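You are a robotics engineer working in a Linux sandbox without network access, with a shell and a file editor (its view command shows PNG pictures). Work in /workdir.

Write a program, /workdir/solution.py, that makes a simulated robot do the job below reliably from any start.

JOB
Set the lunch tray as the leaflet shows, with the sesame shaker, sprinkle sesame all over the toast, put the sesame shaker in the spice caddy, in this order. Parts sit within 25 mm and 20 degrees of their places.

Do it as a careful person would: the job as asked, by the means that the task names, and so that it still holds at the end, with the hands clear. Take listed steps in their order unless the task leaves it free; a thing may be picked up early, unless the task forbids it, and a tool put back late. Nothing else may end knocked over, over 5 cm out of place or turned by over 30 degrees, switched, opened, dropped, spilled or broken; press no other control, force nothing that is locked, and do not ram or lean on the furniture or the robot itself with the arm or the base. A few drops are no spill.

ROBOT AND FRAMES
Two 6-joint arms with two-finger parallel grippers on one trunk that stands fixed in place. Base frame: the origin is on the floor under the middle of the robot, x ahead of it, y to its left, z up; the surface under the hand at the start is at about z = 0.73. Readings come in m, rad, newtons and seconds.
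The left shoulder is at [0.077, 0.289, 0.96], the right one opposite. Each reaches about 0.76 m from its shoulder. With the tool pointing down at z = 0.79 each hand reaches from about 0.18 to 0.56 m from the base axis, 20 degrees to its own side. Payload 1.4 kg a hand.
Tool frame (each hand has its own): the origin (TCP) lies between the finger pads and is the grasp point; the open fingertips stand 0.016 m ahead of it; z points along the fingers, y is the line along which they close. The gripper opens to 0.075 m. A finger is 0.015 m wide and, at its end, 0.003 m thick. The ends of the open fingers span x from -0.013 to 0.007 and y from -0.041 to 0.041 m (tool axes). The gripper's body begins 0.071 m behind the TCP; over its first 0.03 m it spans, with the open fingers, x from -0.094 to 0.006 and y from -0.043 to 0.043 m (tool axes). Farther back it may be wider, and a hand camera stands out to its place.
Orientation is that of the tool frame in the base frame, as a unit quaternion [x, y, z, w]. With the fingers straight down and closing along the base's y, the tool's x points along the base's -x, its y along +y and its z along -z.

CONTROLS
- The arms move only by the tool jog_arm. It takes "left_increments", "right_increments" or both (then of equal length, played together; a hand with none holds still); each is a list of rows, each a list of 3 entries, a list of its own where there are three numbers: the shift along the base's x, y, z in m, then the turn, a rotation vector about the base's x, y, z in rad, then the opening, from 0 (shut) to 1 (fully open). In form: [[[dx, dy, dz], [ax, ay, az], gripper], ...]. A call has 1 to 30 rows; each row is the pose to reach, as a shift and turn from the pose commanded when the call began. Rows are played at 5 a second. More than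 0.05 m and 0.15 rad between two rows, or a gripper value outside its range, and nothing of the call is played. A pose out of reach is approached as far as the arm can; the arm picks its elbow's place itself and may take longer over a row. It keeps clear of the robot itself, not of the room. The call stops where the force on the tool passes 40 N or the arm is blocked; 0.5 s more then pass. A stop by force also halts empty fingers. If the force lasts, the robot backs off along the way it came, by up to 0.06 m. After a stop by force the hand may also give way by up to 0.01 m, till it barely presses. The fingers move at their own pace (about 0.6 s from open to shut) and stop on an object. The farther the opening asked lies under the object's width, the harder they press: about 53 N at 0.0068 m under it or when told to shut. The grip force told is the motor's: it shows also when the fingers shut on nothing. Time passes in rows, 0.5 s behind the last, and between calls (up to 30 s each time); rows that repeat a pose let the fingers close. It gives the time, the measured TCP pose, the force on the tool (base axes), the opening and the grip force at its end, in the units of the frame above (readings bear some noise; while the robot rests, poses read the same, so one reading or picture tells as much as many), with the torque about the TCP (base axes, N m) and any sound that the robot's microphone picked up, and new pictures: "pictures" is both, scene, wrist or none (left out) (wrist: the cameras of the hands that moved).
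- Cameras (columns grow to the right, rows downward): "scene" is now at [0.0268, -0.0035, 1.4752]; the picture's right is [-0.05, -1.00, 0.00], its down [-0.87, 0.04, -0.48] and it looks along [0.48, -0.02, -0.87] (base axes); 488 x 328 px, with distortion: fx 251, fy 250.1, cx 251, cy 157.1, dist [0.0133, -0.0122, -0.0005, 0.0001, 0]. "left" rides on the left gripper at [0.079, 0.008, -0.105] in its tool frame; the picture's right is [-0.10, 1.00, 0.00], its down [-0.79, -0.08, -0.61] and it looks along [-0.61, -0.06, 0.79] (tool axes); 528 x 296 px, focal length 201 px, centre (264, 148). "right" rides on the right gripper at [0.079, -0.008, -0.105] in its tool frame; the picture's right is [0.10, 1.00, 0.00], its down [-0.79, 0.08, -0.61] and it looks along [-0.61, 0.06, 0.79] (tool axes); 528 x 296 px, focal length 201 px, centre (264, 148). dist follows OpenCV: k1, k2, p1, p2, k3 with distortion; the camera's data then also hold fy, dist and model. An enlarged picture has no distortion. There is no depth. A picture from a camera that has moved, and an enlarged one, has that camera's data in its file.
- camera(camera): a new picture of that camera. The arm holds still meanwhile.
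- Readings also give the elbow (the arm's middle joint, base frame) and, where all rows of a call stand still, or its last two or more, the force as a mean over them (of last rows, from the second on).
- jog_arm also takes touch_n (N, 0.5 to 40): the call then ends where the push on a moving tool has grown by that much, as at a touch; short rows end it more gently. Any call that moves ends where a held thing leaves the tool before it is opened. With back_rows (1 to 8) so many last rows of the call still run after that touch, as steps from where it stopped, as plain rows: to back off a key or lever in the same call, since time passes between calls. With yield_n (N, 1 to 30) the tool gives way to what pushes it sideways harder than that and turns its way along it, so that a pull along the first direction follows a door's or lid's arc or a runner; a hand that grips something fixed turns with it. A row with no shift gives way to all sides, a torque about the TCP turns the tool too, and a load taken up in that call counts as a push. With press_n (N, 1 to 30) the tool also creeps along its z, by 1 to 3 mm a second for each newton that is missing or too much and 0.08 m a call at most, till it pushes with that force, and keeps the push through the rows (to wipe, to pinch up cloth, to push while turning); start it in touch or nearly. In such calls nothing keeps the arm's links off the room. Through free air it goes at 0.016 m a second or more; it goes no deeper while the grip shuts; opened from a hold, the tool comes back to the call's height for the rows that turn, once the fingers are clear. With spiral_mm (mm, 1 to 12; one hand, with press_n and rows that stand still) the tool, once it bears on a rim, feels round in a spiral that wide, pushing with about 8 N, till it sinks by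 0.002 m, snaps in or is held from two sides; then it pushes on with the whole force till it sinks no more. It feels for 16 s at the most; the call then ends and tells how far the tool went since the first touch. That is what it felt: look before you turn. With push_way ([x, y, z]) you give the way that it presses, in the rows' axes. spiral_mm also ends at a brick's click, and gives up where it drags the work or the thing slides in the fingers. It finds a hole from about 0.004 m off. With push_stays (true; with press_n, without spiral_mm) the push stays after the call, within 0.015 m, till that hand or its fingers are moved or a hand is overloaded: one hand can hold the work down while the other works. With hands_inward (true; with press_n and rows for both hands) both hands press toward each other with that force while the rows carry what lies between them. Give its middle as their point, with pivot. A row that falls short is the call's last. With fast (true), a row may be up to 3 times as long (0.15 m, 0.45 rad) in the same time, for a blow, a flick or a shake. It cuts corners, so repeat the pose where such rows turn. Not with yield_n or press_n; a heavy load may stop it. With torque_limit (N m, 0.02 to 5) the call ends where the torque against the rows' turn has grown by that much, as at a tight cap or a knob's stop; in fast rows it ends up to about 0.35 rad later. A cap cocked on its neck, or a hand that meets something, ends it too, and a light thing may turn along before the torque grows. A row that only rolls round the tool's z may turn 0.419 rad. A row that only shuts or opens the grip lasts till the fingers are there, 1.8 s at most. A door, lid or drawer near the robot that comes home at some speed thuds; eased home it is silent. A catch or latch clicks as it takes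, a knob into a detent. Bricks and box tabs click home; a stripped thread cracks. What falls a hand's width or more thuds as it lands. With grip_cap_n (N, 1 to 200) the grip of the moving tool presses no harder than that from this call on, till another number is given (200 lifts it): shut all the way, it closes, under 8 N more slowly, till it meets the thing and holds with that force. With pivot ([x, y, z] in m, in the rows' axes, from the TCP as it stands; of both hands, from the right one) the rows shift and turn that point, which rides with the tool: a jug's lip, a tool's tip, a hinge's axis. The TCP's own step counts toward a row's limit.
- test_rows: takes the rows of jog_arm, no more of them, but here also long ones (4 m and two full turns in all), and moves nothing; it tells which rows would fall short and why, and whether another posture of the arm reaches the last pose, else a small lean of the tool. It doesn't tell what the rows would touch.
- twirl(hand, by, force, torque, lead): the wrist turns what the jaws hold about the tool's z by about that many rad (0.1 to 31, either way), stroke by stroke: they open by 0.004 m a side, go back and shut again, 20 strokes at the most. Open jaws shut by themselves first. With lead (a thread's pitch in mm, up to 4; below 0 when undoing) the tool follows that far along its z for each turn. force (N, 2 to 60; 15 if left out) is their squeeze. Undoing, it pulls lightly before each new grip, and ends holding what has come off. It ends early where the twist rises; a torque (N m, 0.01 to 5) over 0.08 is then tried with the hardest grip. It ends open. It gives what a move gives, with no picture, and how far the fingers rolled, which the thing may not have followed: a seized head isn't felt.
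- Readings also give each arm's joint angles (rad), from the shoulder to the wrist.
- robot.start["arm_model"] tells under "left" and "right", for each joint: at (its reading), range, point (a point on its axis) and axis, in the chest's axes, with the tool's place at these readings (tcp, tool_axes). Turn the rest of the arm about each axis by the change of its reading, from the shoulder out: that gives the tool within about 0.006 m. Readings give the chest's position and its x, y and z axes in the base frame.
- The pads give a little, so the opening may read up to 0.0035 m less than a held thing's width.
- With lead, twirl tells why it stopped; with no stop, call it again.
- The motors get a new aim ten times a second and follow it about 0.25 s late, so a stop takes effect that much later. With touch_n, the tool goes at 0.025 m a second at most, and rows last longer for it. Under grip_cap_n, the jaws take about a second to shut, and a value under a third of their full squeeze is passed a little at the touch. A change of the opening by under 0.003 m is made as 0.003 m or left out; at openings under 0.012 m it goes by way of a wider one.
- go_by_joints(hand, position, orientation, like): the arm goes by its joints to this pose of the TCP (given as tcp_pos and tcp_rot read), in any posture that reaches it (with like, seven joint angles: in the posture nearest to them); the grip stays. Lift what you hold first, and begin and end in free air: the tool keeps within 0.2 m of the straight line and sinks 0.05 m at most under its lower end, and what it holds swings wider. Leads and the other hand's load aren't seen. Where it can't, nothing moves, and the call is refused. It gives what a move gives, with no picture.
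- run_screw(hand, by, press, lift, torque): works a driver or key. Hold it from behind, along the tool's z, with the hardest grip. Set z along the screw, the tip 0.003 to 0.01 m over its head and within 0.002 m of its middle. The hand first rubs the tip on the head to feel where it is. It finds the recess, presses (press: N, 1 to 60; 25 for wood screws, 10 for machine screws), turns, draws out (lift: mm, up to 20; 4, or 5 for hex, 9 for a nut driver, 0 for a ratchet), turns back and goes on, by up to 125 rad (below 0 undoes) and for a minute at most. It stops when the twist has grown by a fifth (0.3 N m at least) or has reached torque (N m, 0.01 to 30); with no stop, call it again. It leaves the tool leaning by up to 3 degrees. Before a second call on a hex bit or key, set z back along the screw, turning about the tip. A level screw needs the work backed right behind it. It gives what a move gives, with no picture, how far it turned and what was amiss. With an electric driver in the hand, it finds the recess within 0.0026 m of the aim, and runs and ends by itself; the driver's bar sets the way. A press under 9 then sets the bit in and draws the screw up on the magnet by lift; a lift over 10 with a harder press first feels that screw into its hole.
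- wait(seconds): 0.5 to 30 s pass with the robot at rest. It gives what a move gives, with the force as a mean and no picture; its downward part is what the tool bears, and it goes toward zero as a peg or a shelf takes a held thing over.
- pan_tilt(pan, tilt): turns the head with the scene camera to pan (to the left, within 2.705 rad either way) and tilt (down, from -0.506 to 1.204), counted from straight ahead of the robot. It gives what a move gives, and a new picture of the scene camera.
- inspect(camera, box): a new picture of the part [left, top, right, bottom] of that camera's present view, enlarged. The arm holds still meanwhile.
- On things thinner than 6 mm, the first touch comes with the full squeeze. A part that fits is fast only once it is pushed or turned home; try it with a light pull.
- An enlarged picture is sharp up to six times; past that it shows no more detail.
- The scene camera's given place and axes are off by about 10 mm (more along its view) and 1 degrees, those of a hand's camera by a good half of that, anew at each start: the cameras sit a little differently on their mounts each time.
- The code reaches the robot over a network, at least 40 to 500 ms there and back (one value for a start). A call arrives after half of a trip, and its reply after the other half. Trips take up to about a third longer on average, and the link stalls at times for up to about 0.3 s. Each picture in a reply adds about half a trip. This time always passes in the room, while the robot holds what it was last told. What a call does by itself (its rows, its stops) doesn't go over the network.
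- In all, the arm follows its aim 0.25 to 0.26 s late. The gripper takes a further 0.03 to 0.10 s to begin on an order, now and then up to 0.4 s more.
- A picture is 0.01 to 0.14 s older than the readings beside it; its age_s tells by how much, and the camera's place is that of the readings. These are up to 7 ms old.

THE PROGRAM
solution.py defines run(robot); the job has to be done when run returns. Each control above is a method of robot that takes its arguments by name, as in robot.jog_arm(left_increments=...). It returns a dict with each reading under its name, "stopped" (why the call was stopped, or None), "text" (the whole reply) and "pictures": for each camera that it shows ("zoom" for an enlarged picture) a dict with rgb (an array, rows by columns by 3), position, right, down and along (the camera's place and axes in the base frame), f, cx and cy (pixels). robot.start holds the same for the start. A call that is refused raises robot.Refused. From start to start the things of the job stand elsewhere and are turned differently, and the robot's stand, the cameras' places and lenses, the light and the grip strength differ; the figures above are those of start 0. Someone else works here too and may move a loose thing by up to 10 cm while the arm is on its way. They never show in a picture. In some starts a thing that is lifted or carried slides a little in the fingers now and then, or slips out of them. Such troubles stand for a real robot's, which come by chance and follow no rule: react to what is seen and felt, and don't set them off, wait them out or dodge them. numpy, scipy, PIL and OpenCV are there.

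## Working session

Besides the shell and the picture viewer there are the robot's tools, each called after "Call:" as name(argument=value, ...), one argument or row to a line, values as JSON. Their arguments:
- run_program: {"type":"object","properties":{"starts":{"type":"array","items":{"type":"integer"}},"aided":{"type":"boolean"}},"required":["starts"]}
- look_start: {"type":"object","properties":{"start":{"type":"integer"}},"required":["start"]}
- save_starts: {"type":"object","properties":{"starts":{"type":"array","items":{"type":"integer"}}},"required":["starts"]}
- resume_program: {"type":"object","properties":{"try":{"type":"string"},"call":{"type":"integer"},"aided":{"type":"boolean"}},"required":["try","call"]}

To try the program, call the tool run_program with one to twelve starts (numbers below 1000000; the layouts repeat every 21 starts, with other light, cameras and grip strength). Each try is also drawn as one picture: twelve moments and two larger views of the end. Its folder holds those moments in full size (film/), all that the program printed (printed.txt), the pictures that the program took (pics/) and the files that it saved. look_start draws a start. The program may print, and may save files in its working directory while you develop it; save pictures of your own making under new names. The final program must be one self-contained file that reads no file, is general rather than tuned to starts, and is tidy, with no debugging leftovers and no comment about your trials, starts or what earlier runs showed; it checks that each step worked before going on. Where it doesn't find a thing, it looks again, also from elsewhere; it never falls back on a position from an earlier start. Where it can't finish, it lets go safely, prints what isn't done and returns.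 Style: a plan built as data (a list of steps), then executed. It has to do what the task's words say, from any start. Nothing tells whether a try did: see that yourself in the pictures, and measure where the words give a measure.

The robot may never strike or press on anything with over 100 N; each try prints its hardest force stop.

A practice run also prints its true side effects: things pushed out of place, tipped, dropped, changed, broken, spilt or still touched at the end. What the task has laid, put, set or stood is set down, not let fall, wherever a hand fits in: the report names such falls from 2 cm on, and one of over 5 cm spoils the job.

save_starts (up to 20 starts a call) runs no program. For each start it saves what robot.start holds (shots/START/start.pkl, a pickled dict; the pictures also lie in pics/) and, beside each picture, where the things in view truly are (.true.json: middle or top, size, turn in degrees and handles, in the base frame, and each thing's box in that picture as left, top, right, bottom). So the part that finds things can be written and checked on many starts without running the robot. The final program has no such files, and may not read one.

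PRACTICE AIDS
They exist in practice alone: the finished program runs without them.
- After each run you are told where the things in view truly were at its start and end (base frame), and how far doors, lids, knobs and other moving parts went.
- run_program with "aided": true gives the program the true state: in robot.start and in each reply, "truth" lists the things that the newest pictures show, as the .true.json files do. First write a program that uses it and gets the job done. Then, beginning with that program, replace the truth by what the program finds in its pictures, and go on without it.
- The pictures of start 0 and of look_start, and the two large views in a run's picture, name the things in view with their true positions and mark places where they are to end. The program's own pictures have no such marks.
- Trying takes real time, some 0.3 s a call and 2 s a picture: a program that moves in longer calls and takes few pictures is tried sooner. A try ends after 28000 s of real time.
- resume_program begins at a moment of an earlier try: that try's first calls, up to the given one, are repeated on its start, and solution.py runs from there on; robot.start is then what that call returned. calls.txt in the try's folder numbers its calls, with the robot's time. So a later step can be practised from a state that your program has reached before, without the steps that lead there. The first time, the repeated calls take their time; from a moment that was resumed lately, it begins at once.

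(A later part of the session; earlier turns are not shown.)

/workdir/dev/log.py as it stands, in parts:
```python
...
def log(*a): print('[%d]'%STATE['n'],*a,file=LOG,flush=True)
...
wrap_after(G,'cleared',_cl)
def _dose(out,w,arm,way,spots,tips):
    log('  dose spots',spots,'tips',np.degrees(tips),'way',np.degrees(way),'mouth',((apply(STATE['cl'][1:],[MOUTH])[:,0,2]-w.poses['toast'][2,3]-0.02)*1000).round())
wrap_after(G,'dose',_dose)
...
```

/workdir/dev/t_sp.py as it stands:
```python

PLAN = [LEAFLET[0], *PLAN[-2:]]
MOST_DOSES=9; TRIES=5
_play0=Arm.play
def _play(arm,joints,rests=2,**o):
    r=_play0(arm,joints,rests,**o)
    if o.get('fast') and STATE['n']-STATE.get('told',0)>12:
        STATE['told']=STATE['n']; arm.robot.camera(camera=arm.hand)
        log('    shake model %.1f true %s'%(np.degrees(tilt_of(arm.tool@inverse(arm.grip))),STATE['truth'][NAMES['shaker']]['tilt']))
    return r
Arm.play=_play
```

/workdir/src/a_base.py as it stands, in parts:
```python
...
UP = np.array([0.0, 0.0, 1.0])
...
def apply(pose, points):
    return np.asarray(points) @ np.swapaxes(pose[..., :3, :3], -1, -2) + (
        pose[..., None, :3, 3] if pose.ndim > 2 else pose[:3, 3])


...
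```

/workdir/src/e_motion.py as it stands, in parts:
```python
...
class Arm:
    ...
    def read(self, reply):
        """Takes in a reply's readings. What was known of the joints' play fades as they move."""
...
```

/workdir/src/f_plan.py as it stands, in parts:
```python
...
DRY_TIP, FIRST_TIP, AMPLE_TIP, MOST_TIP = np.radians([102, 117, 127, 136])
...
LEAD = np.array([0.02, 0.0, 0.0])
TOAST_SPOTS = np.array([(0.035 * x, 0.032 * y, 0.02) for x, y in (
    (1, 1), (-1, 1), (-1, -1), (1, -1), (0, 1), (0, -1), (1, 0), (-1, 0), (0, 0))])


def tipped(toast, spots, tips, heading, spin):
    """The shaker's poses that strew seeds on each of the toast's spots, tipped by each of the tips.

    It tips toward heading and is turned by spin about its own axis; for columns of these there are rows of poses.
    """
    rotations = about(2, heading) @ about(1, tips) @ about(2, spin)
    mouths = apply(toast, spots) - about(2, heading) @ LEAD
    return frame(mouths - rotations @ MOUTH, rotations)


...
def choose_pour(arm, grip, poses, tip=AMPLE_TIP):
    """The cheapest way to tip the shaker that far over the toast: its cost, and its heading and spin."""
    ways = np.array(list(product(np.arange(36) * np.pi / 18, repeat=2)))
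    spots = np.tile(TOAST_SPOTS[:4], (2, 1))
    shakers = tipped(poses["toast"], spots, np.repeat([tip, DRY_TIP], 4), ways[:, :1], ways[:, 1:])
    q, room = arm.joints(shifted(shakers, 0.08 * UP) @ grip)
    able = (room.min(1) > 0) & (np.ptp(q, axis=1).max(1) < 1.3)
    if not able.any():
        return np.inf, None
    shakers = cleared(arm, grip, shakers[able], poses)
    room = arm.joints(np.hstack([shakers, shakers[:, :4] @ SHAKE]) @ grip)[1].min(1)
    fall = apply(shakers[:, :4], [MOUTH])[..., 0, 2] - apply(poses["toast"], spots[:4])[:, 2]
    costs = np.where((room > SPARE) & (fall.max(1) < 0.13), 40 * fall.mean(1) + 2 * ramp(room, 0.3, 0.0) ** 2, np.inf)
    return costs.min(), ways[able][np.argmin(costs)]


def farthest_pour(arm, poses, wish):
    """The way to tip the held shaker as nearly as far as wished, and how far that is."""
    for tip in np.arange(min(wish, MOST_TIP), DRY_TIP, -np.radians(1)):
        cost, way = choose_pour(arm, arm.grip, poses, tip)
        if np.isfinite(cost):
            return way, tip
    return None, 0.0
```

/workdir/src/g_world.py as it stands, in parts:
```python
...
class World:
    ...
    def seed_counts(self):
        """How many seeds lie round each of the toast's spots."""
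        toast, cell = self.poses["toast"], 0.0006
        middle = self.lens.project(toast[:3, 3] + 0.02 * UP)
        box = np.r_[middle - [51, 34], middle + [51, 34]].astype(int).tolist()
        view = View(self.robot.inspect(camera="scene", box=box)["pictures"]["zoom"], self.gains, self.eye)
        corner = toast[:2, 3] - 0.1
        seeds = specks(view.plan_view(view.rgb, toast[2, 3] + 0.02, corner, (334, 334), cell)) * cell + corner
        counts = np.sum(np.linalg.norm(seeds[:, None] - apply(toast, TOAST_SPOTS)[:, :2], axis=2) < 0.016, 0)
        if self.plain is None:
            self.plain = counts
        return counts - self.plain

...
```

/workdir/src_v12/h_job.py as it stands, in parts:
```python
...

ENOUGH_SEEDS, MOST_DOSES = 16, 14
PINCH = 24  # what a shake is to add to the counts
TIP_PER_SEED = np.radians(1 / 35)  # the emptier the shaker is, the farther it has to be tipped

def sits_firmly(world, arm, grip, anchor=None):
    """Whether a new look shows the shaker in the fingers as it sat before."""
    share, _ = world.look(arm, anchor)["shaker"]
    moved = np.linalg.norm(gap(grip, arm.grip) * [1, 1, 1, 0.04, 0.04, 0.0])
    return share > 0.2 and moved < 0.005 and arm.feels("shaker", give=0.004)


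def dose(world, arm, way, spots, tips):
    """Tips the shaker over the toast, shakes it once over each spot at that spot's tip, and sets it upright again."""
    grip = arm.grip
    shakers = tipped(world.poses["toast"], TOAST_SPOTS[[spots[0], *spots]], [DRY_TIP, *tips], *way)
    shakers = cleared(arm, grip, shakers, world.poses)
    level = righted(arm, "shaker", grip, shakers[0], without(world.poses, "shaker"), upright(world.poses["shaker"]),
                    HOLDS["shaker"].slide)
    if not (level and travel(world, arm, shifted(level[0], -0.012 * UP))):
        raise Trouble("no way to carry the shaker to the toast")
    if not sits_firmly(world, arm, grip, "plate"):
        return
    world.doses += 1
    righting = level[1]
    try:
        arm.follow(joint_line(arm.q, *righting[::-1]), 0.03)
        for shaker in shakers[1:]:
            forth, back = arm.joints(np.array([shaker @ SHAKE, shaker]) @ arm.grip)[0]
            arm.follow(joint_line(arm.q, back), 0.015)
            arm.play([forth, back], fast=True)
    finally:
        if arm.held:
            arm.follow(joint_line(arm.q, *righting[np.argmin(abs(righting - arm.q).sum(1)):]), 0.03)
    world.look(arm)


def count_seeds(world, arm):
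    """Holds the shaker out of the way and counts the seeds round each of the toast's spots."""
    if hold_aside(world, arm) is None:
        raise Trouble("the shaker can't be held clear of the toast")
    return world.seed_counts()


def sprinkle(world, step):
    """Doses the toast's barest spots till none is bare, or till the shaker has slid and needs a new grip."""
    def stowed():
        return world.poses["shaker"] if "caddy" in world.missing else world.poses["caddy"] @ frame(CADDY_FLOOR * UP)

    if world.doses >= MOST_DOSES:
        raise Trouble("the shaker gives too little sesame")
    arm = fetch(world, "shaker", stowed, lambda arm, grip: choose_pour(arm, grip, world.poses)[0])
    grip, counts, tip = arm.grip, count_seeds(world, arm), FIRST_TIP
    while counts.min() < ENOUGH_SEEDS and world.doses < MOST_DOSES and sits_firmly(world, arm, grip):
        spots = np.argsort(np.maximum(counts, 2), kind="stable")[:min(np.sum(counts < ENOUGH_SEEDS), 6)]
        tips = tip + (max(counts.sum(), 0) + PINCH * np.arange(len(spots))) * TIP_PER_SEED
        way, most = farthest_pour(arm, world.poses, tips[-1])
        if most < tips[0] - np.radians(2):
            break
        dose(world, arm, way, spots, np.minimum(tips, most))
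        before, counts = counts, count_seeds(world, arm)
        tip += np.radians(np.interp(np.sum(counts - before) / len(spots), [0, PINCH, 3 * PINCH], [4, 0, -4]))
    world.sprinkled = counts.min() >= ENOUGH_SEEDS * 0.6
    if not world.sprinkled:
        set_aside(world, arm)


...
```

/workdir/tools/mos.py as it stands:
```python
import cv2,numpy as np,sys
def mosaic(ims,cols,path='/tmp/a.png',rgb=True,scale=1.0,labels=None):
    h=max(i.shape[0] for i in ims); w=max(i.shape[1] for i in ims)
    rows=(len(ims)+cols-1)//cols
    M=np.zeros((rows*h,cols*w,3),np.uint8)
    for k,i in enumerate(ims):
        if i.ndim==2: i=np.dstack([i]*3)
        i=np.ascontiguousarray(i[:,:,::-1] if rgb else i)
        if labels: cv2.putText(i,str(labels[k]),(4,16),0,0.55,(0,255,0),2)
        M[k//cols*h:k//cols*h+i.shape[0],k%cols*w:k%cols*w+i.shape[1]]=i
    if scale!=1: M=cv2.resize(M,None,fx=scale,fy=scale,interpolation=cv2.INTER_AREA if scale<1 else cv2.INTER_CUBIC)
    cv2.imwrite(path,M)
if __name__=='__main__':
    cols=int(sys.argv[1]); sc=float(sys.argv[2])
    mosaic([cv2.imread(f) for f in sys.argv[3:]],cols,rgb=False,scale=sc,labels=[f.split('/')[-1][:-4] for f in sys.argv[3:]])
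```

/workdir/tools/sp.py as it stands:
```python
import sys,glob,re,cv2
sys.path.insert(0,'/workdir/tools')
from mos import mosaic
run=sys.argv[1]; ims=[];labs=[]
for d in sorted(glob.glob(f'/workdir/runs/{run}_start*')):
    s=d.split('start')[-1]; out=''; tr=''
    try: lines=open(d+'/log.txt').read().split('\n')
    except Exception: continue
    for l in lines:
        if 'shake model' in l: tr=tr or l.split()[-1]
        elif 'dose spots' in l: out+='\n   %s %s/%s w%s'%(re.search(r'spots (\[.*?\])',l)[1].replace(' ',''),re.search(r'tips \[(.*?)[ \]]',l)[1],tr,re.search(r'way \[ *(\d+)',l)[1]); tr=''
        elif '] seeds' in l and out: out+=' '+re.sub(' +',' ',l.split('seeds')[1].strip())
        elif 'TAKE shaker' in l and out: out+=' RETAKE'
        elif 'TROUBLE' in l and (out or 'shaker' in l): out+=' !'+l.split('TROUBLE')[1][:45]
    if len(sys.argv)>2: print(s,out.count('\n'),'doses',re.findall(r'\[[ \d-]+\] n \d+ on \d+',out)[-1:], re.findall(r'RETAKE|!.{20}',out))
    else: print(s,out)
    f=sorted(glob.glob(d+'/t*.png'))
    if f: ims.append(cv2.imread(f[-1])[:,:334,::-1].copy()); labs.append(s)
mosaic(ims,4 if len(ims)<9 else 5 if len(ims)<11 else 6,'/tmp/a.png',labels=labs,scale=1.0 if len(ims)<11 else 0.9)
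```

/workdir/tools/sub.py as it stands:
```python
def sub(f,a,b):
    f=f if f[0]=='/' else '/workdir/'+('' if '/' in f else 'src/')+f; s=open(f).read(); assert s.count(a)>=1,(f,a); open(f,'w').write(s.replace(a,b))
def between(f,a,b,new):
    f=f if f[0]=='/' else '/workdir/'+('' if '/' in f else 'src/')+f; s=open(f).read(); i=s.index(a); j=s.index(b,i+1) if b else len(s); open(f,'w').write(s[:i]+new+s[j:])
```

```bash
cd /workdir; python3 tools/sp.py 062 | cut -c1-170 | head -70; cat > /tmp/sim.py <<'E'
import numpy as np
rng=np.random.default_rng(0)
S=np.array([(35*x,32*y) for x,y in((1,1),(-1,1),(-1,-1),(1,-1),(0,1),(0,-1),(1,0),(-1,0),(0,0))],float)
def sim(inw,trial,nmax,enough,sig):
    b=rng.normal(0,8,2); seeds=np.zeros((0,2)); c=np.zeros(9); T=np.zeros(9); d=0
    while c.min()<enough and d<14:
        if T.sum()<trial: aims=np.zeros((2,2)); tr=True
        else:
            tr=False; drift=T@S/T.sum() if trial else 0
            sp=np.argsort(np.maximum(c,2),kind='stable')[:min((c<enough).sum(),nmax)]; aims=inw*S[sp]-drift
        for a in aims: seeds=np.vstack([seeds,a+b+rng.normal(0,3,2)+rng.normal(0,sig,(int(rng.gamma(4,9)),2))])
        n=(np.linalg.norm(seeds[:,None]-S,axis=2)<16).sum(0)
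        if tr: T+=n-c
        c=n; d+=1
    on=(abs(seeds)<[58,52]).all(1); h=lambda k: np.histogram2d(*seeds[on].T,k,[[-58,58],[-52,52]])[0]
    return d,len(seeds),on.mean()*100,h(3).max()/on.sum()*100,h(3).min(),h(4).min(),(h(5)>0).mean()*100,(h(6)>0).mean()*100,(h(8)>0).mean()*100
np.set_printoptions(precision=1,suppress=True,linewidth=200)
for sig in(16,21):
  for a in [(1,0,6,16),(.66,0,4,16),(.66,20,4,16),(.66,20,6,16),(.66,20,4,13),(.75,20,4,14),(.55,20,4,13)]:
    r=np.array([sim(*a,sig) for _ in range(200)]); print(sig,a,r.mean(0),'on p5',np.percentile(r[:,2],5).round(),'n p95',np.percentile(r[:,1],95).round())
E
python3 /tmp/sim.py
```

```text
149 
   [012345] 117./ w50 [18 10 15 6 19 6 19 7 12] n 253 on 149
   [357182] 121.1/ w40 [18 19 22 21 36 18 28 28 33] n 445 on 311
152 
   [012345] 117./ w70 [19 12 6 10 26 5 8 5 12] n 334 on 162
   [572631] 121.1/ w70 [29 32 26 20 30 34 27 23 48] n 650 on 385
156 
   [012345] 117./ w50 [ 9 3 3 1 8 2 10 1 4] n 155 on 53
   [357128] 121./ w50 [11 5 4 2 9 2 16 3 8] n 200 on 83
   [357218] 125./ w50 [11 4 2 2 12 2 20 6 8] n 219 on 95
   [235178] 127.5/ w50 [11 8 9 4 11 9 19 13 14] n 260 on 129 RETAKE ! the shaker isn't where it was RETAKE [13 11 7 3 19 3 18 14 10] n 274 on 133
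   [352810] 119.8/ w70 [56 39 16 18 32 17 23 23 40] n 588 on 386
158 
   [012345] 117./ w90 [11 7 6 10 10 1 8 4 10] n 170 on 98
   [572163] 121.1/ w90 [17 17 14 24 16 14 28 15 26] n 398 on 257
   [257] 125.1/ w110 [19 14 23 25 20 14 28 23 28] n 466 on 295
   [15] 128.5/ w100 [18 28 25 23 19 18 29 26 31] n 519 on 324
159 
   [012345] 117./ w70 [24 6 9 9 13 11 11 4 17] n 246 on 166
   [712356] 121.1/ w70 [23 33 20 13 20 15 23 26 31] n 420 on 295
   [35] 125.2/ w70 [24 34 20 27 20 23 29 28 31] n 478 on 343
160 
   [012345] 117./ w60 [17 10 8 24 10 14 15 18 14] n 312 on 175
   [214586] 121.1/ w60 [20 21 33 33 24 39 29 28 29] n 526 on 349
161  ! the shaker isn't where it was ! the left arm was stopped: stopped in row 2 ( ! the shaker isn't found ! the left arm was stopped: stopped in row 3 ( ! the shaker i
   [012345] 117./ w110 [ 0 10 2 6 7 6 4 11 8] n 153 on 76
   [026354] 121./ w80 [44 18 18 21 29 23 37 17 27] n 501 on 327
162 
   [012345] 117./ w110 [4 3 6 3 4 9 3 5 5] n 119 on 56
   [136047] 121./ w80 [14 34 13 25 20 22 20 25 32] n 409 on 276
   [20] 125.4/ w90 [22 33 28 26 26 23 22 29 33] n 464 on 320
163 
   [012345] 117./ w220 [11 15 8 10 9 12 10 4 9] n 220 on 133
   [724836] 121.1/ w230 [16 29 21 16 15 21 29 32 26] n 407 on 273
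   [4] 125.2/ w230 [19 31 19 14 15 22 29 33 29] n 442 on 287
   [34] 128.3/ w230 [19 35 21 35 24 43 36 33 29] n 548 on 370
164 
   [012345] 117./ w60 [18 13 4 9 15 17 16 11 14] n 282 on 178
   [237184] 121.1/ w60 [24 15 34 24 23 25 16 29 31] n 492 on 311
   [1] 125.2/ w60 [28 30 31 19 35 28 18 42 33] n 554 on 361
165 
   [012345] 117./ w80 [10 11 7 11 8 10 11 11 13] n 200 on 136
   [240513] 121.1/ w80 [18 15 24 28 14 22 18 20 27] n 387 on 287
   [41] 125.1/ w80 [35 23 23 27 28 20 16 19 36] n 444 on 337
166 
   [012345] 117./ w60 [11 11 16 17 6 7 18 10 12] n 285 on 159
   [457018] 121.1/ w60 [35 22 28 25 31 23 33 26 42] n 545 on 364
16 (1, 0, 6, 16) [  2.6 443.3  84.   16.5  26.3   9.7 100.   99.5  97.2] on p5 76.0 n p95 538.0
16 (0.66, 0, 4, 16) [  4.4 466.4  95.1  24.1  21.2   5.1  99.2  97.3  91.7] on p5 92.0 n p95 688.0
16 (0.66, 20, 4, 16) [  4.2 423.5  96.4  24.5  21.5   5.7  99.5  97.7  92.2] on p5 94.0 n p95 508.0
16 (0.66, 20, 6, 16) [  3.8 446.4  96.4  25.1  21.3   5.7  99.4  97.6  92.3] on p5 95.0 n p95 533.0
16 (0.66, 20, 4, 13) [  3.8 378.6  96.5  25.   18.    4.6  99.1  96.6  90.4] on p5 95.0 n p95 463.0
16 (0.75, 20, 4, 14) [  3.7 375.2  94.7  22.3  20.2   6.1  99.4  98.   93. ] on p5 92.0 n p95 449.0
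16 (0.55, 20, 4, 13) [  4.5 429.9  97.7  29.8  17.    3.5  98.1  95.1  87.5] on p5 96.0 n p95 526.0
21 (1, 0, 6, 16) [  2.8 466.4  76.3  16.   25.9  10.5 100.   99.8  98.5] on p5 70.0 n p95 566.0
21 (0.66, 0, 4, 16) [  4.2 460.9  88.4  21.6  22.4   7.1  99.8  99.1  96.1] on p5 85.0 n p95 581.0
21 (0.66, 20, 4, 16) [  4.4 444.8  90.2  23.1  22.5   7.1  99.9  99.2  95.8] on p5 87.0 n p95 523.0
21 (0.66, 20, 6, 16) [  3.9 454.4  90.6  23.3  22.2   7.2  99.8  99.   95.7] on p5 88.0 n p95 559.0
21 (0.66, 20, 4, 13) [  3.9 381.3  90.2  22.6  18.6   5.7  99.7  98.7  94. ] on p5 87.0 n p95 460.0
21 (0.75, 20, 4, 14) [  3.8 394.   87.8  20.8  20.4   7.3 100.   99.2  95.9] on p5 84.0 n p95 474.0
21 (0.55, 20, 4, 13) [  4.2 405.   92.8  25.9  18.    5.2  99.4  97.9  92.8] on p5 90.0 n p95 492.0
```

```bash
cd /workdir; cp -r src src_v13; cat > /tmp/e.py <<'E'
exec(open('/workdir/tools/sub.py').read())
sub('f_plan.py','''TOAST_SPOTS = np.array([(0.035 * x, 0.032 * y, 0.02) for x, y in (
    (1, 1), (-1, 1), (-1, -1), (1, -1), (0, 1), (0, -1), (1, 0), (-1, 0), (0, 0))])


def tipped(toast, spots, tips, heading, spin):
    """The shaker's poses that strew seeds on each of the toast's spots, tipped by each of the tips.
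''','''TOAST_TOP = 0.02
TOAST_SPOTS = np.array([(0.035 * x, 0.032 * y, 0.0) for x, y in (
    (1, 1), (-1, 1), (-1, -1), (1, -1), (0, 1), (0, -1), (1, 0), (-1, 0), (0, 0))])
AIMS = 0.64 * TOAST_SPOTS  # the seeds scatter out to the crust


def tipped(toast, aims, tips, heading, spin):
    """The shaker's poses that strew seeds round each of the aims on the toast, tipped by each of the tips.
''')
sub('f_plan.py','mouths = apply(toast, spots) - about','mouths = apply(toast, aims + TOAST_TOP * UP) - about')
sub('f_plan.py','''    spots = np.tile(TOAST_SPOTS[:4], (2, 1))
    shakers = tipped(poses["toast"], spots, np.repeat''','''    corners = np.tile(TOAST_SPOTS[:4], (2, 1))
    shakers = tipped(poses["toast"], corners, np.repeat''')
sub('f_plan.py','''[..., 0, 2] - apply(poses["toast"], spots[:4])[:, 2]''','''[..., 0, 2] - poses["toast"][2, 3] - TOAST_TOP''')
sub('g_world.py','toast[:3, 3] + 0.02 * UP','toast[:3, 3] + TOAST_TOP * UP')
sub('g_world.py','toast[2, 3] + 0.02, corner','toast[2, 3] + TOAST_TOP, corner')
sub('h_job.py','''def dose(world, arm, way, spots, tips):
    """Tips the shaker over the toast, shakes it once over each spot at that spot's tip, and sets it upright again."""
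    grip = arm.grip
    shakers = tipped(world.poses["toast"], TOAST_SPOTS[[spots[0], *spots]], [DRY_TIP, *tips], *way)''','''def dose(world, arm, way, aims, tips):
    """Tips the shaker over the toast, shakes it once over each aim at that aim's tip, and sets it upright again."""
    grip = arm.grip
    shakers = tipped(world.poses["toast"], np.vstack([aims[0], aims]), [DRY_TIP, *tips], *way)''')
sub('h_job.py','''def sprinkle(world, step):''','''def next_aims(counts, trial):
    """Where to shake: at the barest spots, once trial shakes at the middle show how far off their aim seeds land."""
    if trial.sum() < PINCH:
        return np.zeros((2, 3))
    barest = np.argsort(np.maximum(counts, 2), kind="stable")[:min(np.sum(counts < ENOUGH_SEEDS), 4)]
    return AIMS[barest] - np.clip(trial @ TOAST_SPOTS / trial.sum(), -0.015, 0.015)


def sprinkle(world, step):''')
between('h_job.py','''    grip, counts, tip = arm.grip, count_seeds''','''    world.sprinkled = counts''','''    grip, counts, tip, trial = arm.grip, count_seeds(world, arm), FIRST_TIP, np.zeros(len(TOAST_SPOTS))
    while counts.min() < ENOUGH_SEEDS and world.doses < MOST_DOSES and sits_firmly(world, arm, grip):
        aims = next_aims(counts, trial)
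        tips = tip + (max(counts.sum(), 0) + PINCH * np.arange(len(aims))) * TIP_PER_SEED
        way, most = farthest_pour(arm, world.poses, tips[-1])
        if most < tips[0] - np.radians(2):
            break
        dose(world, arm, way, aims, np.minimum(tips, most))
        added = count_seeds(world, arm) - counts
        counts, trial = counts + added, trial + added * (trial.sum() < PINCH)
        tip += np.radians(np.interp(added.sum() / len(aims), [0, PINCH, 3 * PINCH], [4, 0, -4]))
''')
sub('h_job.py','ENOUGH_SEEDS, MOST_DOSES = 16, 14','ENOUGH_SEEDS, MOST_DOSES = 14, 18')
E
python3 /tmp/e.py; cat tools/sub.py; sed -n '/^def next_aims/,/^def is_spr/p' src/h_job.py
python3 - <<'E'
import re
p='/workdir/dev/log.py'; s=open(p).read()
s=s.replace("def _dose(out,w,arm,way,spots,tips):\n    log('  dose spots',spots,","def _dose(out,w,arm,way,aims,tips):\n    log('  dose spots','['+';'.join('%.0f,%.0f'%tuple(a[:2]*1000) for a in aims)+']',")
open(p,'w').write(s)
p='/workdir/dev/t_sp.py'; s=open(p).read(); s=s.replace('MOST_DOSES=9','MOST_DOSES=12'); open(p,'w').write(s)
E
tools/build.sh dev/log.py dev/t_sp.py
```

```text
def sub(f,a,b):
    f=f if f[0]=='/' else '/workdir/'+('' if '/' in f else 'src/')+f; s=open(f).read(); assert s.count(a)>=1,(f,a); open(f,'w').write(s.replace(a,b))
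def between(f,a,b,new):
    f=f if f[0]=='/' else '/workdir/'+('' if '/' in f else 'src/')+f; s=open(f).read(); i=s.index(a); j=s.index(b,i+1) if b else len(s); open(f,'w').write(s[:i]+new+s[j:])
def next_aims(counts, trial):
    """Where to shake: at the barest spots, once trial shakes at the middle show how far off their aim seeds land."""
    if trial.sum() < PINCH:
        return np.zeros((2, 3))
    barest = np.argsort(np.maximum(counts, 2), kind="stable")[:min(np.sum(counts < ENOUGH_SEEDS), 4)]
    return AIMS[barest] - np.clip(trial @ TOAST_SPOTS / trial.sum(), -0.015, 0.015)


def sprinkle(world, step):
    """Doses the toast's barest spots till none is bare, or till the shaker has slid and needs a new grip."""
    def stowed():
        return world.poses["shaker"] if "caddy" in world.missing else world.poses["caddy"] @ frame(CADDY_FLOOR * UP)

    if world.doses >= MOST_DOSES:
        raise Trouble("the shaker gives too little sesame")
    arm = fetch(world, "shaker", stowed, lambda arm, grip: choose_pour(arm, grip, world.poses)[0])
    grip, counts, tip, trial = arm.grip, count_seeds(world, arm), FIRST_TIP, np.zeros(len(TOAST_SPOTS))
    while counts.min() < ENOUGH_SEEDS and world.doses < MOST_DOSES and sits_firmly(world, arm, grip):
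        aims = next_aims(counts, trial)
        tips = tip + (max(counts.sum(), 0) + PINCH * np.arange(len(aims))) * TIP_PER_SEED
        way, most = farthest_pour(arm, world.poses, tips[-1])
        if most < tips[0] - np.radians(2):
            break
        dose(world, arm, way, aims, np.minimum(tips, most))
        added = count_seeds(world, arm) - counts
        counts, trial = counts + added, trial + added * (trial.sum() < PINCH)
        tip += np.radians(np.interp(added.sum() / len(aims), [0, PINCH, 3 * PINCH], [4, 0, -4]))
    world.sprinkled = counts.min() >= ENOUGH_SEEDS * 0.6
    if not world.sprinkled:
        set_aside(world, arm)


def is_sprinkled(world, step):
2412 solution.py
```

```bash
cd /workdir; sed -i 's|TIP_PER_SEED = np.radians(1 / 35)|TIP_PER_SEED = np.radians(1 / 42)|' src/h_job.py; tools/build.sh dev/log.py dev/t_sp.py
```

```text
2412 solution.py
```

Call:
run_program(
  starts=[149,152,156,158,159,160,161,162,163,164,165,166],
  aided=true,
)

```text
start 149: the program ran to its end; ended at 497 s after 194 calls; force stops 0; side effects: none; picture: runs/073_start149/film.png
truly, at the start (base frame, m): lunch tray middle [0.376, -0.103, 0.738], turned -92.0 degrees; toast plate middle [0.321, 0.273, 0.74], turned -89.0 degrees; goulash bowl middle [0.268, -0.385, 0.758], turned -12.0 degrees; sprout salad dish middle [0.404, -0.39, 0.747], turned -92.0 degrees; small milk pack middle [0.407, -0.497, 0.766], turned -64.0 degrees; mandarin middle [0.375, -0.59, 0.75], turned -21.0 degrees; grape jelly cup middle [0.59, -0.416, 0.747], turned 43.0 degrees; school spoon middle [0.503, -0.443, 0.746], turned -100.0 degrees; drinking straw middle [0.579, -0.337, 0.797], turned -78.0 degrees; sesame shaker middle [0.527,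 0.174, 0.773], turned 4.0 degrees; honey toast middle [0.321, 0.273, 0.743]; caddy top [0.538, 0.283, 0.735], turned -99.0 degrees; spoon rest middle [0.504, -0.435, 0.736], turned -100.0 degrees; straw holder middle [0.579, -0.337, 0.747], turned -78.0 degrees; spice caddy middle [0.538, 0.283, 0.741], turned -99.0 degrees
truly, at the end (base frame, m): lunch tray middle [0.376, -0.103, 0.738], turned -92.0 degrees; toast plate middle [0.35, -0.03, 0.744], turned -92.0 degrees; goulash bowl middle [0.268, -0.385, 0.758], turned -12.0 degrees; sprout salad dish middle [0.404, -0.39, 0.747], turned -92.0 degrees; small milk pack middle [0.407, -0.497, 0.766], turned -64.0 degrees; mandarin middle [0.375, -0.59, 0.75], turned -21.0 degrees; grape jelly cup middle [0.59, -0.416, 0.747], turned 43.0 degrees; school spoon middle [0.503, -0.443, 0.746], turned -100.0 degrees; drinking straw middle [0.579, -0.337, 0.797], turned -78.0 degrees; sesame shaker middle [0.538, 0.286, 0.778], turned 85.0 degrees; honey toast middle [0.35, -0.031, 0.747]; caddy top [0.538, 0.283, 0.735], turned -99.0 degrees; sesame toast finger middle [0.27, 0.985, 0.752], turned -90.0 degrees

start 152: the program ran to its end; ended at 622 s after 256 calls; force stops 0; side effects: none; picture: runs/073_start152/film.png
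truly, at the start (base frame, m): lunch tray middle [0.289, 0.044, 0.738], turned -89.0 degrees; toast plate middle [0.257, 0.406, 0.74], turned -82.0 degrees; goulash bowl middle [0.229, -0.494, 0.758], turned 50.0 degrees; sprout salad dish middle [0.348, -0.239, 0.747], turned -93.0 degrees; small milk pack middle [0.34, -0.366, 0.766], turned -95.0 degrees; mandarin middle [0.237, -0.237, 0.75], turned 108.0 degrees; grape jelly cup middle [0.607, -0.288, 0.747], turned -149.0 degrees; school spoon middle [0.47, -0.318, 0.746], turned -97.0 degrees; drinking straw middle [0.5, -0.074, 0.797], turned -80.0 degrees; sesame shaker middle [0.518, 0.268, 0.773], turned -99.0 degrees; honey toast middle [0.257, 0.405, 0.743]; caddy top [0.448, 0.423, 0.735], turned -123.0 degrees; straw holder middle [0.499, -0.074, 0.747], turned -80.0 degrees; school lunch leaflet middle [0.674, 0.002, 0.863], turned -90.0 degrees; spoon rest middle [0.471, -0.311, 0.736], turned -97.0 degrees; spice caddy middle [0.448, 0.423, 0.741], turned -123.0 degrees
truly, at the end (base frame, m): lunch tray middle [0.289, 0.044, 0.738], turned -89.0 degrees; toast plate middle [0.26, 0.116, 0.744], turned -80.0 degrees; goulash bowl middle [0.229, -0.494, 0.758], turned 50.0 degrees; sprout salad dish middle [0.348, -0.239, 0.747], turned -93.0 degrees; small milk pack middle [0.34, -0.366, 0.766], turned -95.0 degrees; mandarin middle [0.237, -0.237, 0.75], turned 108.0 degrees; grape jelly cup middle [0.607, -0.288, 0.747], turned -149.0 degrees; school spoon middle [0.47, -0.318, 0.746], turned -97.0 degrees; drinking straw middle [0.5, -0.074, 0.797], turned -80.0 degrees; sesame shaker middle [0.451, 0.425, 0.778], turned -5.0 degrees; honey toast middle [0.26, 0.116, 0.747]; caddy top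 [0.448, 0.423, 0.735], turned -123.0 degrees

start 156: the program ran to its end; ended at 797 s after 320 calls; force stops 0; side effects: none; picture: runs/073_start156/film.png
truly, at the start (base frame, m): lunch tray middle [0.355, -0.094, 0.738], turned -91.0 degrees; toast plate middle [0.301, 0.212, 0.74], turned -87.0 degrees; goulash bowl middle [0.268, -0.389, 0.758], turned -90.0 degrees; sprout salad dish middle [0.402, -0.372, 0.747], turned -11.0 degrees; small milk pack middle [0.464, -0.634, 0.766], turned -149.0 degrees; mandarin middle [0.318, -0.506, 0.75], turned -51.0 degrees; grape jelly cup middle [0.358, -0.597, 0.747], turned -10.0 degrees; school spoon middle [0.52, -0.406, 0.746], turned -70.0 degrees; drinking straw middle [0.569, -0.215, 0.797], turned -85.0 degrees; sesame shaker middle [0.54, 0.015, 0.773], turned 71.0 degrees; honey toast middle [0.302, 0.211, 0.743]; caddy top [0.487, 0.194, 0.735], turned -71.0 degrees; spice caddy middle [0.487, 0.194, 0.741], turned -71.0 degrees; spoon rest middle [0.517, -0.398, 0.736], turned -70.0 degrees; straw holder middle [0.569, -0.215, 0.747], turned -85.0 degrees; school lunch leaflet middle [0.704, -0.014, 0.863], turned -89.0 degrees
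truly, at the end (base frame, m): lunch tray middle [0.355, -0.094, 0.738], turned -91.0 degrees; toast plate middle [0.327, -0.023, 0.744], turned -90.0 degrees; goulash bowl middle [0.268, -0.389, 0.758], turned -90.0 degrees; sprout salad dish middle [0.402, -0.372, 0.747], turned -11.0 degrees; small milk pack middle [0.464, -0.634, 0.766], turned -149.0 degrees; mandarin middle [0.318, -0.506, 0.75], turned -51.0 degrees; grape jelly cup middle [0.358, -0.597, 0.747], turned -10.0 degrees; school spoon middle [0.52, -0.406, 0.746], turned -70.0 degrees; drinking straw middle [0.569, -0.215, 0.797], turned -85.0 degrees; sesame shaker middle [0.494, 0.199, 0.778], turned 38.0 degrees; honey toast middle [0.326, -0.024, 0.747]; caddy top [0.487, 0.194, 0.735], turned -71.0 degrees

start 158: the program ran to its end; ended at 190 s after 125 calls; force stops 0; side effects: none; picture: runs/073_start158/film.png
truly, at the start (base frame, m): lunch tray middle [0.414, 0.049, 0.738], turned 178.0 degrees; toast plate middle [0.345, 0.337, 0.74], turned -91.0 degrees; goulash bowl middle [0.31, -0.241, 0.758], turned -109.0 degrees; sprout salad dish middle [0.462, -0.186, 0.747], turned -165.0 degrees; small milk pack middle [0.736, -0.316, 0.766], turned 174.0 degrees; mandarin middle [0.436, -0.348, 0.75], turned -52.0 degrees; grape jelly cup middle [0.357, -0.489, 0.747], turned -91.0 degrees; school spoon middle [0.588, -0.308, 0.746], turned -97.0 degrees; drinking straw middle [0.567, -0.172, 0.797], turned -89.0 degrees; sesame shaker middle [0.502, 0.29, 0.773], turned 179.0 degrees; honey toast middle [0.345, 0.336, 0.743]; caddy top [0.604, 0.408, 0.735], turned 151.0 degrees
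truly, at the end (base frame, m): lunch tray middle [0.414, 0.049, 0.738], turned 178.0 degrees; toast plate middle [0.491, 0.076, 0.744], turned -63.0 degrees; goulash bowl middle [0.31, -0.241, 0.758], turned -109.0 degrees; sprout salad dish middle [0.462, -0.186, 0.747], turned -165.0 degrees; small milk pack middle [0.736, -0.316, 0.766], turned 174.0 degrees; mandarin middle [0.436, -0.348, 0.75], turned -52.0 degrees; grape jelly cup middle [0.357, -0.489, 0.747], turned -91.0 degrees; school spoon middle [0.588, -0.308, 0.746], turned -97.0 degrees; drinking straw middle [0.567, -0.172, 0.797], turned -89.0 degrees; sesame shaker middle [0.604, 0.407, 0.778], turned -179.0 degrees; honey toast middle [0.491, 0.076, 0.747]; caddy top [0.604, 0.408, 0.735], turned 151.0 degrees
Trouble: no clear way for the hand
Trouble: no clear way for the hand
Trouble: no clear way for the hand
Trouble: no clear way for the hand
Trouble: no clear way for the hand
Not done: sprinkle shaker, toast

start 159: the program ran to its end; ended at 387 s after 188 calls; force stops 0; side effects: none; picture: runs/073_start159/film.png
truly, at the start (base frame, m): lunch tray middle [0.479, -0.001, 0.738], turned -90.0 degrees; toast plate middle [0.348, 0.342, 0.74], turned -91.0 degrees; goulash bowl middle [0.33, -0.298, 0.758], turned -20.0 degrees; sprout salad dish middle [0.465, -0.265, 0.747], turned -90.0 degrees; small milk pack middle [0.644, -0.451, 0.766], turned 156.0 degrees; mandarin middle [0.32, -0.48, 0.75], turned -118.0 degrees; grape jelly cup middle [0.656, -0.324, 0.747], turned 87.0 degrees; school spoon middle [0.559, -0.422, 0.746], turned -94.0 degrees; drinking straw middle [0.61, -0.248, 0.797], turned -101.0 degrees; sesame shaker middle [0.49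, 0.245, 0.773], turned -156.0 degrees; honey toast middle [0.348, 0.342, 0.743]; caddy top [0.533, 0.376, 0.735], turned -9.0 degrees; spoon rest middle [0.56, -0.414, 0.736], turned -94.0 degrees
truly, at the end (base frame, m): lunch tray middle [0.479, -0.001, 0.738], turned -90.0 degrees; toast plate middle [0.447, 0.069, 0.744], turned -69.0 degrees; goulash bowl middle [0.33, -0.298, 0.758], turned -20.0 degrees; sprout salad dish middle [0.465, -0.265, 0.747], turned -90.0 degrees; small milk pack middle [0.644, -0.451, 0.766], turned 156.0 degrees; mandarin middle [0.32, -0.48, 0.75], turned -118.0 degrees; grape jelly cup middle [0.656, -0.324, 0.747], turned 87.0 degrees; school spoon middle [0.559, -0.422, 0.746], turned -94.0 degrees; drinking straw middle [0.61, -0.248, 0.797], turned -101.0 degrees; sesame shaker middle [0.533, 0.372, 0.778], turned -21.0 degrees; honey toast middle [0.447, 0.07, 0.747]; caddy top [0.533, 0.376, 0.735], turned -9.0 degrees

start 160: the program ran to its end; ended at 388 s after 166 calls; force stops 0; side effects: none; picture: runs/073_start160/film.png
truly, at the start (base frame, m): lunch tray middle [0.414, -0.006, 0.738], turned -83.0 degrees; toast plate middle [0.292, 0.313, 0.74], turned -90.0 degrees; goulash bowl middle [0.281, -0.298, 0.758], turned -85.0 degrees; sprout salad dish middle [0.415, -0.265, 0.747], turned -90.0 degrees; small milk pack middle [0.311, -0.498, 0.766], turned 139.0 degrees; mandarin middle [0.213, -0.501, 0.75], turned -58.0 degrees; grape jelly cup middle [0.675, -0.297, 0.747], turned 125.0 degrees; school spoon middle [0.439, -0.431, 0.746], turned -83.0 degrees; drinking straw middle [0.534, -0.264, 0.797], turned -61.0 degrees; sesame shaker middle [0.573, 0.237,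 0.773], turned -110.0 degrees; honey toast middle [0.292, 0.313, 0.743]; caddy top [0.528, 0.344, 0.735], turned -94.0 degrees; straw holder middle [0.534, -0.264, 0.747], turned -61.0 degrees; spice caddy middle [0.528, 0.344, 0.741], turned -94.0 degrees; spoon rest middle [0.438, -0.423, 0.736], turned -83.0 degrees; school lunch leaflet middle [0.732, 0.047, 0.863], turned -95.0 degrees
truly, at the end (base frame, m): lunch tray middle [0.414, -0.006, 0.738], turned -83.0 degrees; toast plate middle [0.372, 0.059, 0.744], turned -113.0 degrees; goulash bowl middle [0.281, -0.298, 0.758], turned -85.0 degrees; sprout salad dish middle [0.415, -0.265, 0.747], turned -90.0 degrees; small milk pack middle [0.311, -0.498, 0.766], turned 139.0 degrees; mandarin middle [0.213, -0.501, 0.75], turned -58.0 degrees; grape jelly cup middle [0.675, -0.297, 0.747], turned 125.0 degrees; school spoon middle [0.439, -0.431, 0.746], turned -83.0 degrees; drinking straw middle [0.534, -0.264, 0.797], turned -61.0 degrees; sesame shaker middle [0.53, 0.345, 0.778], turned -41.0 degrees; honey toast middle [0.372, 0.058, 0.747]; caddy top [0.528, 0.344, 0.735], turned -94.0 degrees

start 161: the program ran to its end; ended at 389 s after 168 calls; force stops 0; side effects: none; picture: runs/073_start161/film.png
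truly, at the start (base frame, m): lunch tray middle [0.428, -0.021, 0.738], turned -3.0 degrees; toast plate middle [0.359, 0.262, 0.74], turned -90.0 degrees; goulash bowl middle [0.336, -0.262, 0.758], turned 83.0 degrees; sprout salad dish middle [0.473, -0.235, 0.747], turned 84.0 degrees; small milk pack middle [0.45, -0.401, 0.766], turned -104.0 degrees; mandarin middle [0.321, -0.41, 0.75], turned -110.0 degrees; grape jelly cup middle [0.684, -0.318, 0.747], turned -81.0 degrees; school spoon middle [0.52, -0.459, 0.746], turned -91.0 degrees; drinking straw middle [0.44, -0.324, 0.797], turned -105.0 degrees; sesame shaker middle [0.618, 0.26, 0.773], turned 6.0 degrees; honey toast middle [0.36, 0.261, 0.743]; caddy top [0.533, 0.26, 0.735], turned -89.0 degrees; straw holder middle [0.44, -0.324, 0.747], turned -105.0 degrees; spoon rest middle [0.521, -0.451, 0.736], turned -91.0 degrees; spice caddy middle [0.533, 0.26, 0.741], turned -89.0 degrees
truly, at the end (base frame, m): lunch tray middle [0.428, -0.021, 0.738], turned -3.0 degrees; toast plate middle [0.501, 0.005, 0.744], turned -92.0 degrees; goulash bowl middle [0.336, -0.262, 0.758], turned 83.0 degrees; sprout salad dish middle [0.473, -0.235, 0.747], turned 84.0 degrees; small milk pack middle [0.45, -0.401, 0.766], turned -104.0 degrees; mandarin middle [0.321, -0.41, 0.75], turned -110.0 degrees; grape jelly cup middle [0.684, -0.318, 0.747], turned -81.0 degrees; school spoon middle [0.52, -0.459, 0.746], turned -91.0 degrees; drinking straw middle [0.44, -0.324, 0.797], turned -105.0 degrees; sesame shaker middle [0.532, 0.261, 0.778], turned 155.0 degrees; honey toast middle [0.501, 0.004, 0.747]; caddy top [0.533, 0.26, 0.735], turned -89.0 degrees

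start 162: the program ran to its end; ended at 563 s after 264 calls; force stops 0; side effects: none; picture: runs/073_start162/film.png
truly, at the start (base frame, m): lunch tray middle [0.422, -0.061, 0.738], turned -87.0 degrees; toast plate middle [0.368, 0.256, 0.74], turned -99.0 degrees; goulash bowl middle [0.335, -0.362, 0.758], turned -92.0 degrees; sprout salad dish middle [0.463, -0.319, 0.747], turned -89.0 degrees; small milk pack middle [0.681, -0.381, 0.766], turned 124.0 degrees; mandarin middle [0.365, -0.495, 0.75], turned -142.0 degrees; grape jelly cup middle [0.465, -0.538, 0.747], turned 110.0 degrees; school spoon middle [0.582, -0.471, 0.746], turned -78.0 degrees; drinking straw middle [0.554, -0.3, 0.797], turned -114.0 degrees; sesame shaker middle [0.521, 0.208, 0.773], turned 37.0 degrees; honey toast middle [0.368, 0.255, 0.743]; caddy top [0.578, 0.346, 0.735], turned -104.0 degrees; spoon rest middle [0.58, -0.463, 0.736], turned -78.0 degrees; straw holder middle [0.554, -0.3, 0.747], turned -114.0 degrees
truly, at the end (base frame, m): lunch tray middle [0.422, -0.061, 0.738], turned -87.0 degrees; toast plate middle [0.387, 0.01, 0.744], turned -97.0 degrees; goulash bowl middle [0.335, -0.362, 0.758], turned -92.0 degrees; sprout salad dish middle [0.463, -0.319, 0.747], turned -89.0 degrees; small milk pack middle [0.681, -0.381, 0.766], turned 124.0 degrees; mandarin middle [0.365, -0.495, 0.75], turned -142.0 degrees; grape jelly cup middle [0.465, -0.538, 0.747], turned 110.0 degrees; school spoon middle [0.582, -0.471, 0.746], turned -78.0 degrees; drinking straw middle [0.554, -0.3, 0.797], turned -114.0 degrees; sesame shaker middle [0.579, 0.346, 0.778], turned 146.0 degrees; honey toast middle [0.386, 0.009, 0.747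]; caddy top [0.578, 0.346, 0.735], turned -104.0 degrees

start 163: the program ran to its end; ended at 447 s after 197 calls; force stops 0; side effects: none; picture: runs/073_start163/film.png
truly, at the start (base frame, m): lunch tray middle [0.467, -0.063, 0.738], turned -91.0 degrees; toast plate middle [0.365, 0.304, 0.74], turned -93.0 degrees; goulash bowl middle [0.33, -0.325, 0.758], turned -90.0 degrees; sprout salad dish middle [0.457, -0.323, 0.747], turned -87.0 degrees; small milk pack middle [0.464, -0.48, 0.766], turned -117.0 degrees; mandarin middle [0.334, -0.458, 0.75], turned -141.0 degrees; grape jelly cup middle [0.288, -0.57, 0.747], turned -128.0 degrees; school spoon middle [0.578, -0.461, 0.746], turned -76.0 degrees; drinking straw middle [0.552, -0.312, 0.797], turned -96.0 degrees; sesame shaker middle [0.661, 0.181, 0.773], turned 127.0 degrees; honey toast middle [0.365, 0.303, 0.743]; caddy top [0.611, 0.338, 0.735], turned -94.0 degrees; spoon rest middle [0.576, -0.454, 0.736], turned -76.0 degrees; straw holder middle [0.552, -0.312, 0.747], turned -96.0 degrees
truly, at the end (base frame, m): lunch tray middle [0.467, -0.063, 0.738], turned -91.0 degrees; toast plate middle [0.442, 0.005, 0.744], turned -73.0 degrees; goulash bowl middle [0.33, -0.325, 0.758], turned -90.0 degrees; sprout salad dish middle [0.457, -0.323, 0.747], turned -87.0 degrees; small milk pack middle [0.464, -0.48, 0.766], turned -117.0 degrees; mandarin middle [0.334, -0.458, 0.75], turned -141.0 degrees; grape jelly cup middle [0.288, -0.57, 0.747], turned -128.0 degrees; school spoon middle [0.578, -0.461, 0.746], turned -76.0 degrees; drinking straw middle [0.552, -0.312, 0.797], turned -96.0 degrees; sesame shaker middle [0.621, 0.348, 0.778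], turned -147.0 degrees; honey toast middle [0.442, 0.004, 0.747]; caddy top [0.611, 0.338, 0.735], turned -94.0 degrees

start 164: the program ran to its end; ended at 412 s after 191 calls; force stops 0; side effects: none; picture: runs/073_start164/film.png
truly, at the start (base frame, m): lunch tray middle [0.437, -0.002, 0.738], turned -93.0 degrees; toast plate middle [0.42, 0.296, 0.74], turned -90.0 degrees; goulash bowl middle [0.386, -0.301, 0.758], turned -177.0 degrees; sprout salad dish middle [0.509, -0.263, 0.747], turned -94.0 degrees; small milk pack middle [0.41, -0.562, 0.766], turned 18.0 degrees; mandarin middle [0.356, -0.448, 0.75], turned -136.0 degrees; grape jelly cup middle [0.5, -0.512, 0.747], turned -5.0 degrees; school spoon middle [0.666, -0.389, 0.746], turned -91.0 degrees; drinking straw middle [0.626, -0.183, 0.797], turned -95.0 degrees; sesame shaker middle [0.629, 0.167, 0.773], turned -13.0 degrees; honey toast middle [0.421, 0.295, 0.743]; caddy top [0.625, 0.33, 0.735], turned 105.0 degrees
truly, at the end (base frame, m): lunch tray middle [0.437, -0.002, 0.738], turned -93.0 degrees; toast plate middle [0.409, 0.073, 0.744], turned -113.0 degrees; goulash bowl middle [0.386, -0.301, 0.758], turned -177.0 degrees; sprout salad dish middle [0.509, -0.263, 0.747], turned -94.0 degrees; small milk pack middle [0.41, -0.562, 0.766], turned 18.0 degrees; mandarin middle [0.356, -0.448, 0.75], turned -136.0 degrees; grape jelly cup middle [0.5, -0.512, 0.747], turned -5.0 degrees; school spoon middle [0.666, -0.389, 0.746], turned -91.0 degrees; drinking straw middle [0.626, -0.183, 0.797], turned -95.0 degrees; sesame shaker middle [0.626, 0.334, 0.778], turned 71.0 degrees; honey toast middle [0.409, 0.072, 0.747]; caddy top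 [0.625, 0.33, 0.735], turned 105.0 degrees

start 165: the program ran to its end; ended at 471 s after 209 calls; force stops 0; side effects: none; picture: runs/073_start165/film.png
truly, at the start (base frame, m): lunch tray middle [0.44, 0.08, 0.738], turned -91.0 degrees; toast plate middle [0.299, 0.442, 0.74], turned -91.0 degrees; goulash bowl middle [0.361, -0.423, 0.758], turned -49.0 degrees; sprout salad dish middle [0.326, -0.218, 0.747], turned -127.0 degrees; small milk pack middle [0.663, -0.188, 0.766], turned -84.0 degrees; mandarin middle [0.213, -0.4, 0.75], turned 76.0 degrees; grape jelly cup middle [0.21, -0.307, 0.747], turned 51.0 degrees; school spoon middle [0.537, -0.327, 0.746], turned -93.0 degrees; drinking straw middle [0.569, -0.172, 0.797], turned -102.0 degrees; sesame shaker middle [0.476, 0.335, 0.773], turned -176.0 degrees; honey toast middle [0.3, 0.441, 0.743]; caddy top [0.472, 0.452, 0.735], turned 169.0 degrees; straw holder middle [0.569, -0.172, 0.747], turned -102.0 degrees; spoon rest middle [0.538, -0.319, 0.736], turned -93.0 degrees; spice caddy middle [0.472, 0.452, 0.741], turned 169.0 degrees
truly, at the end (base frame, m): lunch tray middle [0.44, 0.08, 0.738], turned -91.0 degrees; toast plate middle [0.408, 0.153, 0.744], turned -101.0 degrees; goulash bowl middle [0.361, -0.423, 0.758], turned -49.0 degrees; sprout salad dish middle [0.326, -0.218, 0.747], turned -127.0 degrees; small milk pack middle [0.663, -0.188, 0.766], turned -84.0 degrees; mandarin middle [0.213, -0.4, 0.75], turned 76.0 degrees; grape jelly cup middle [0.21, -0.307, 0.747], turned 51.0 degrees; school spoon middle [0.537, -0.327, 0.746], turned -93.0 degrees; drinking straw middle [0.569, -0.172, 0.797], turned -102.0 degrees; sesame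 shaker middle [0.474, 0.455, 0.778], turned -66.0 degrees; honey toast middle [0.406, 0.153, 0.747]; caddy top [0.472, 0.452, 0.735], turned 169.0 degrees; spice caddy middle [0.472, 0.452, 0.741], turned 169.0 degrees
Trouble: no clear way for the hand
Trouble: no clear way for the hand

start 166: the program ran to its end; ended at 369 s after 171 calls; force stops 0; side effects: none; picture: runs/073_start166/film.png
truly, at the start (base frame, m): lunch tray middle [0.343, -0.016, 0.738], turned -93.0 degrees; toast plate middle [0.299, 0.335, 0.74], turned -81.0 degrees; goulash bowl middle [0.28, -0.275, 0.758], turned -90.0 degrees; sprout salad dish middle [0.607, -0.369, 0.747], turned 162.0 degrees; small milk pack middle [0.366, -0.507, 0.766], turned -171.0 degrees; mandarin middle [0.256, -0.38, 0.75], turned 6.0 degrees; grape jelly cup middle [0.418, -0.333, 0.747], turned 154.0 degrees; school spoon middle [0.51, -0.411, 0.746], turned -86.0 degrees; drinking straw middle [0.435, -0.255, 0.797], turned -116.0 degrees; sesame shaker middle [0.447, 0.301, 0.773], turned 177.0 degrees; honey toast middle [0.3, 0.335, 0.743]; caddy top [0.587, 0.368, 0.735], turned -98.0 degrees; spoon rest middle [0.51, -0.403, 0.736], turned -86.0 degrees; straw holder middle [0.435, -0.255, 0.747], turned -116.0 degrees; school lunch leaflet middle [0.693, -0.053, 0.863], turned -81.0 degrees; spice caddy middle [0.587, 0.368, 0.741], turned -98.0 degrees
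truly, at the end (base frame, m): lunch tray middle [0.343, -0.016, 0.738], turned -93.0 degrees; toast plate middle [0.318, 0.059, 0.744], turned -114.0 degrees; goulash bowl middle [0.28, -0.275, 0.758], turned -90.0 degrees; sprout salad dish middle [0.607, -0.369, 0.747], turned 162.0 degrees; small milk pack middle [0.366, -0.507, 0.766], turned -171.0 degrees; mandarin middle [0.256, -0.38, 0.75], turned 6.0 degrees; grape jelly cup middle [0.418, -0.333, 0.747], turned 154.0 degrees; school spoon middle [0.51, -0.411, 0.746], turned -86.0 degrees; drinking straw middle [0.435, -0.255, 0.797], turned -116.0 degrees; sesame shaker middle [0.59, 0.372, 0.778], turned -158.0 degrees; honey toast middle [0.318, 0.059, 0.747]; caddy top [0.587, 0.368, 0.735], turned -98.0 degrees
```

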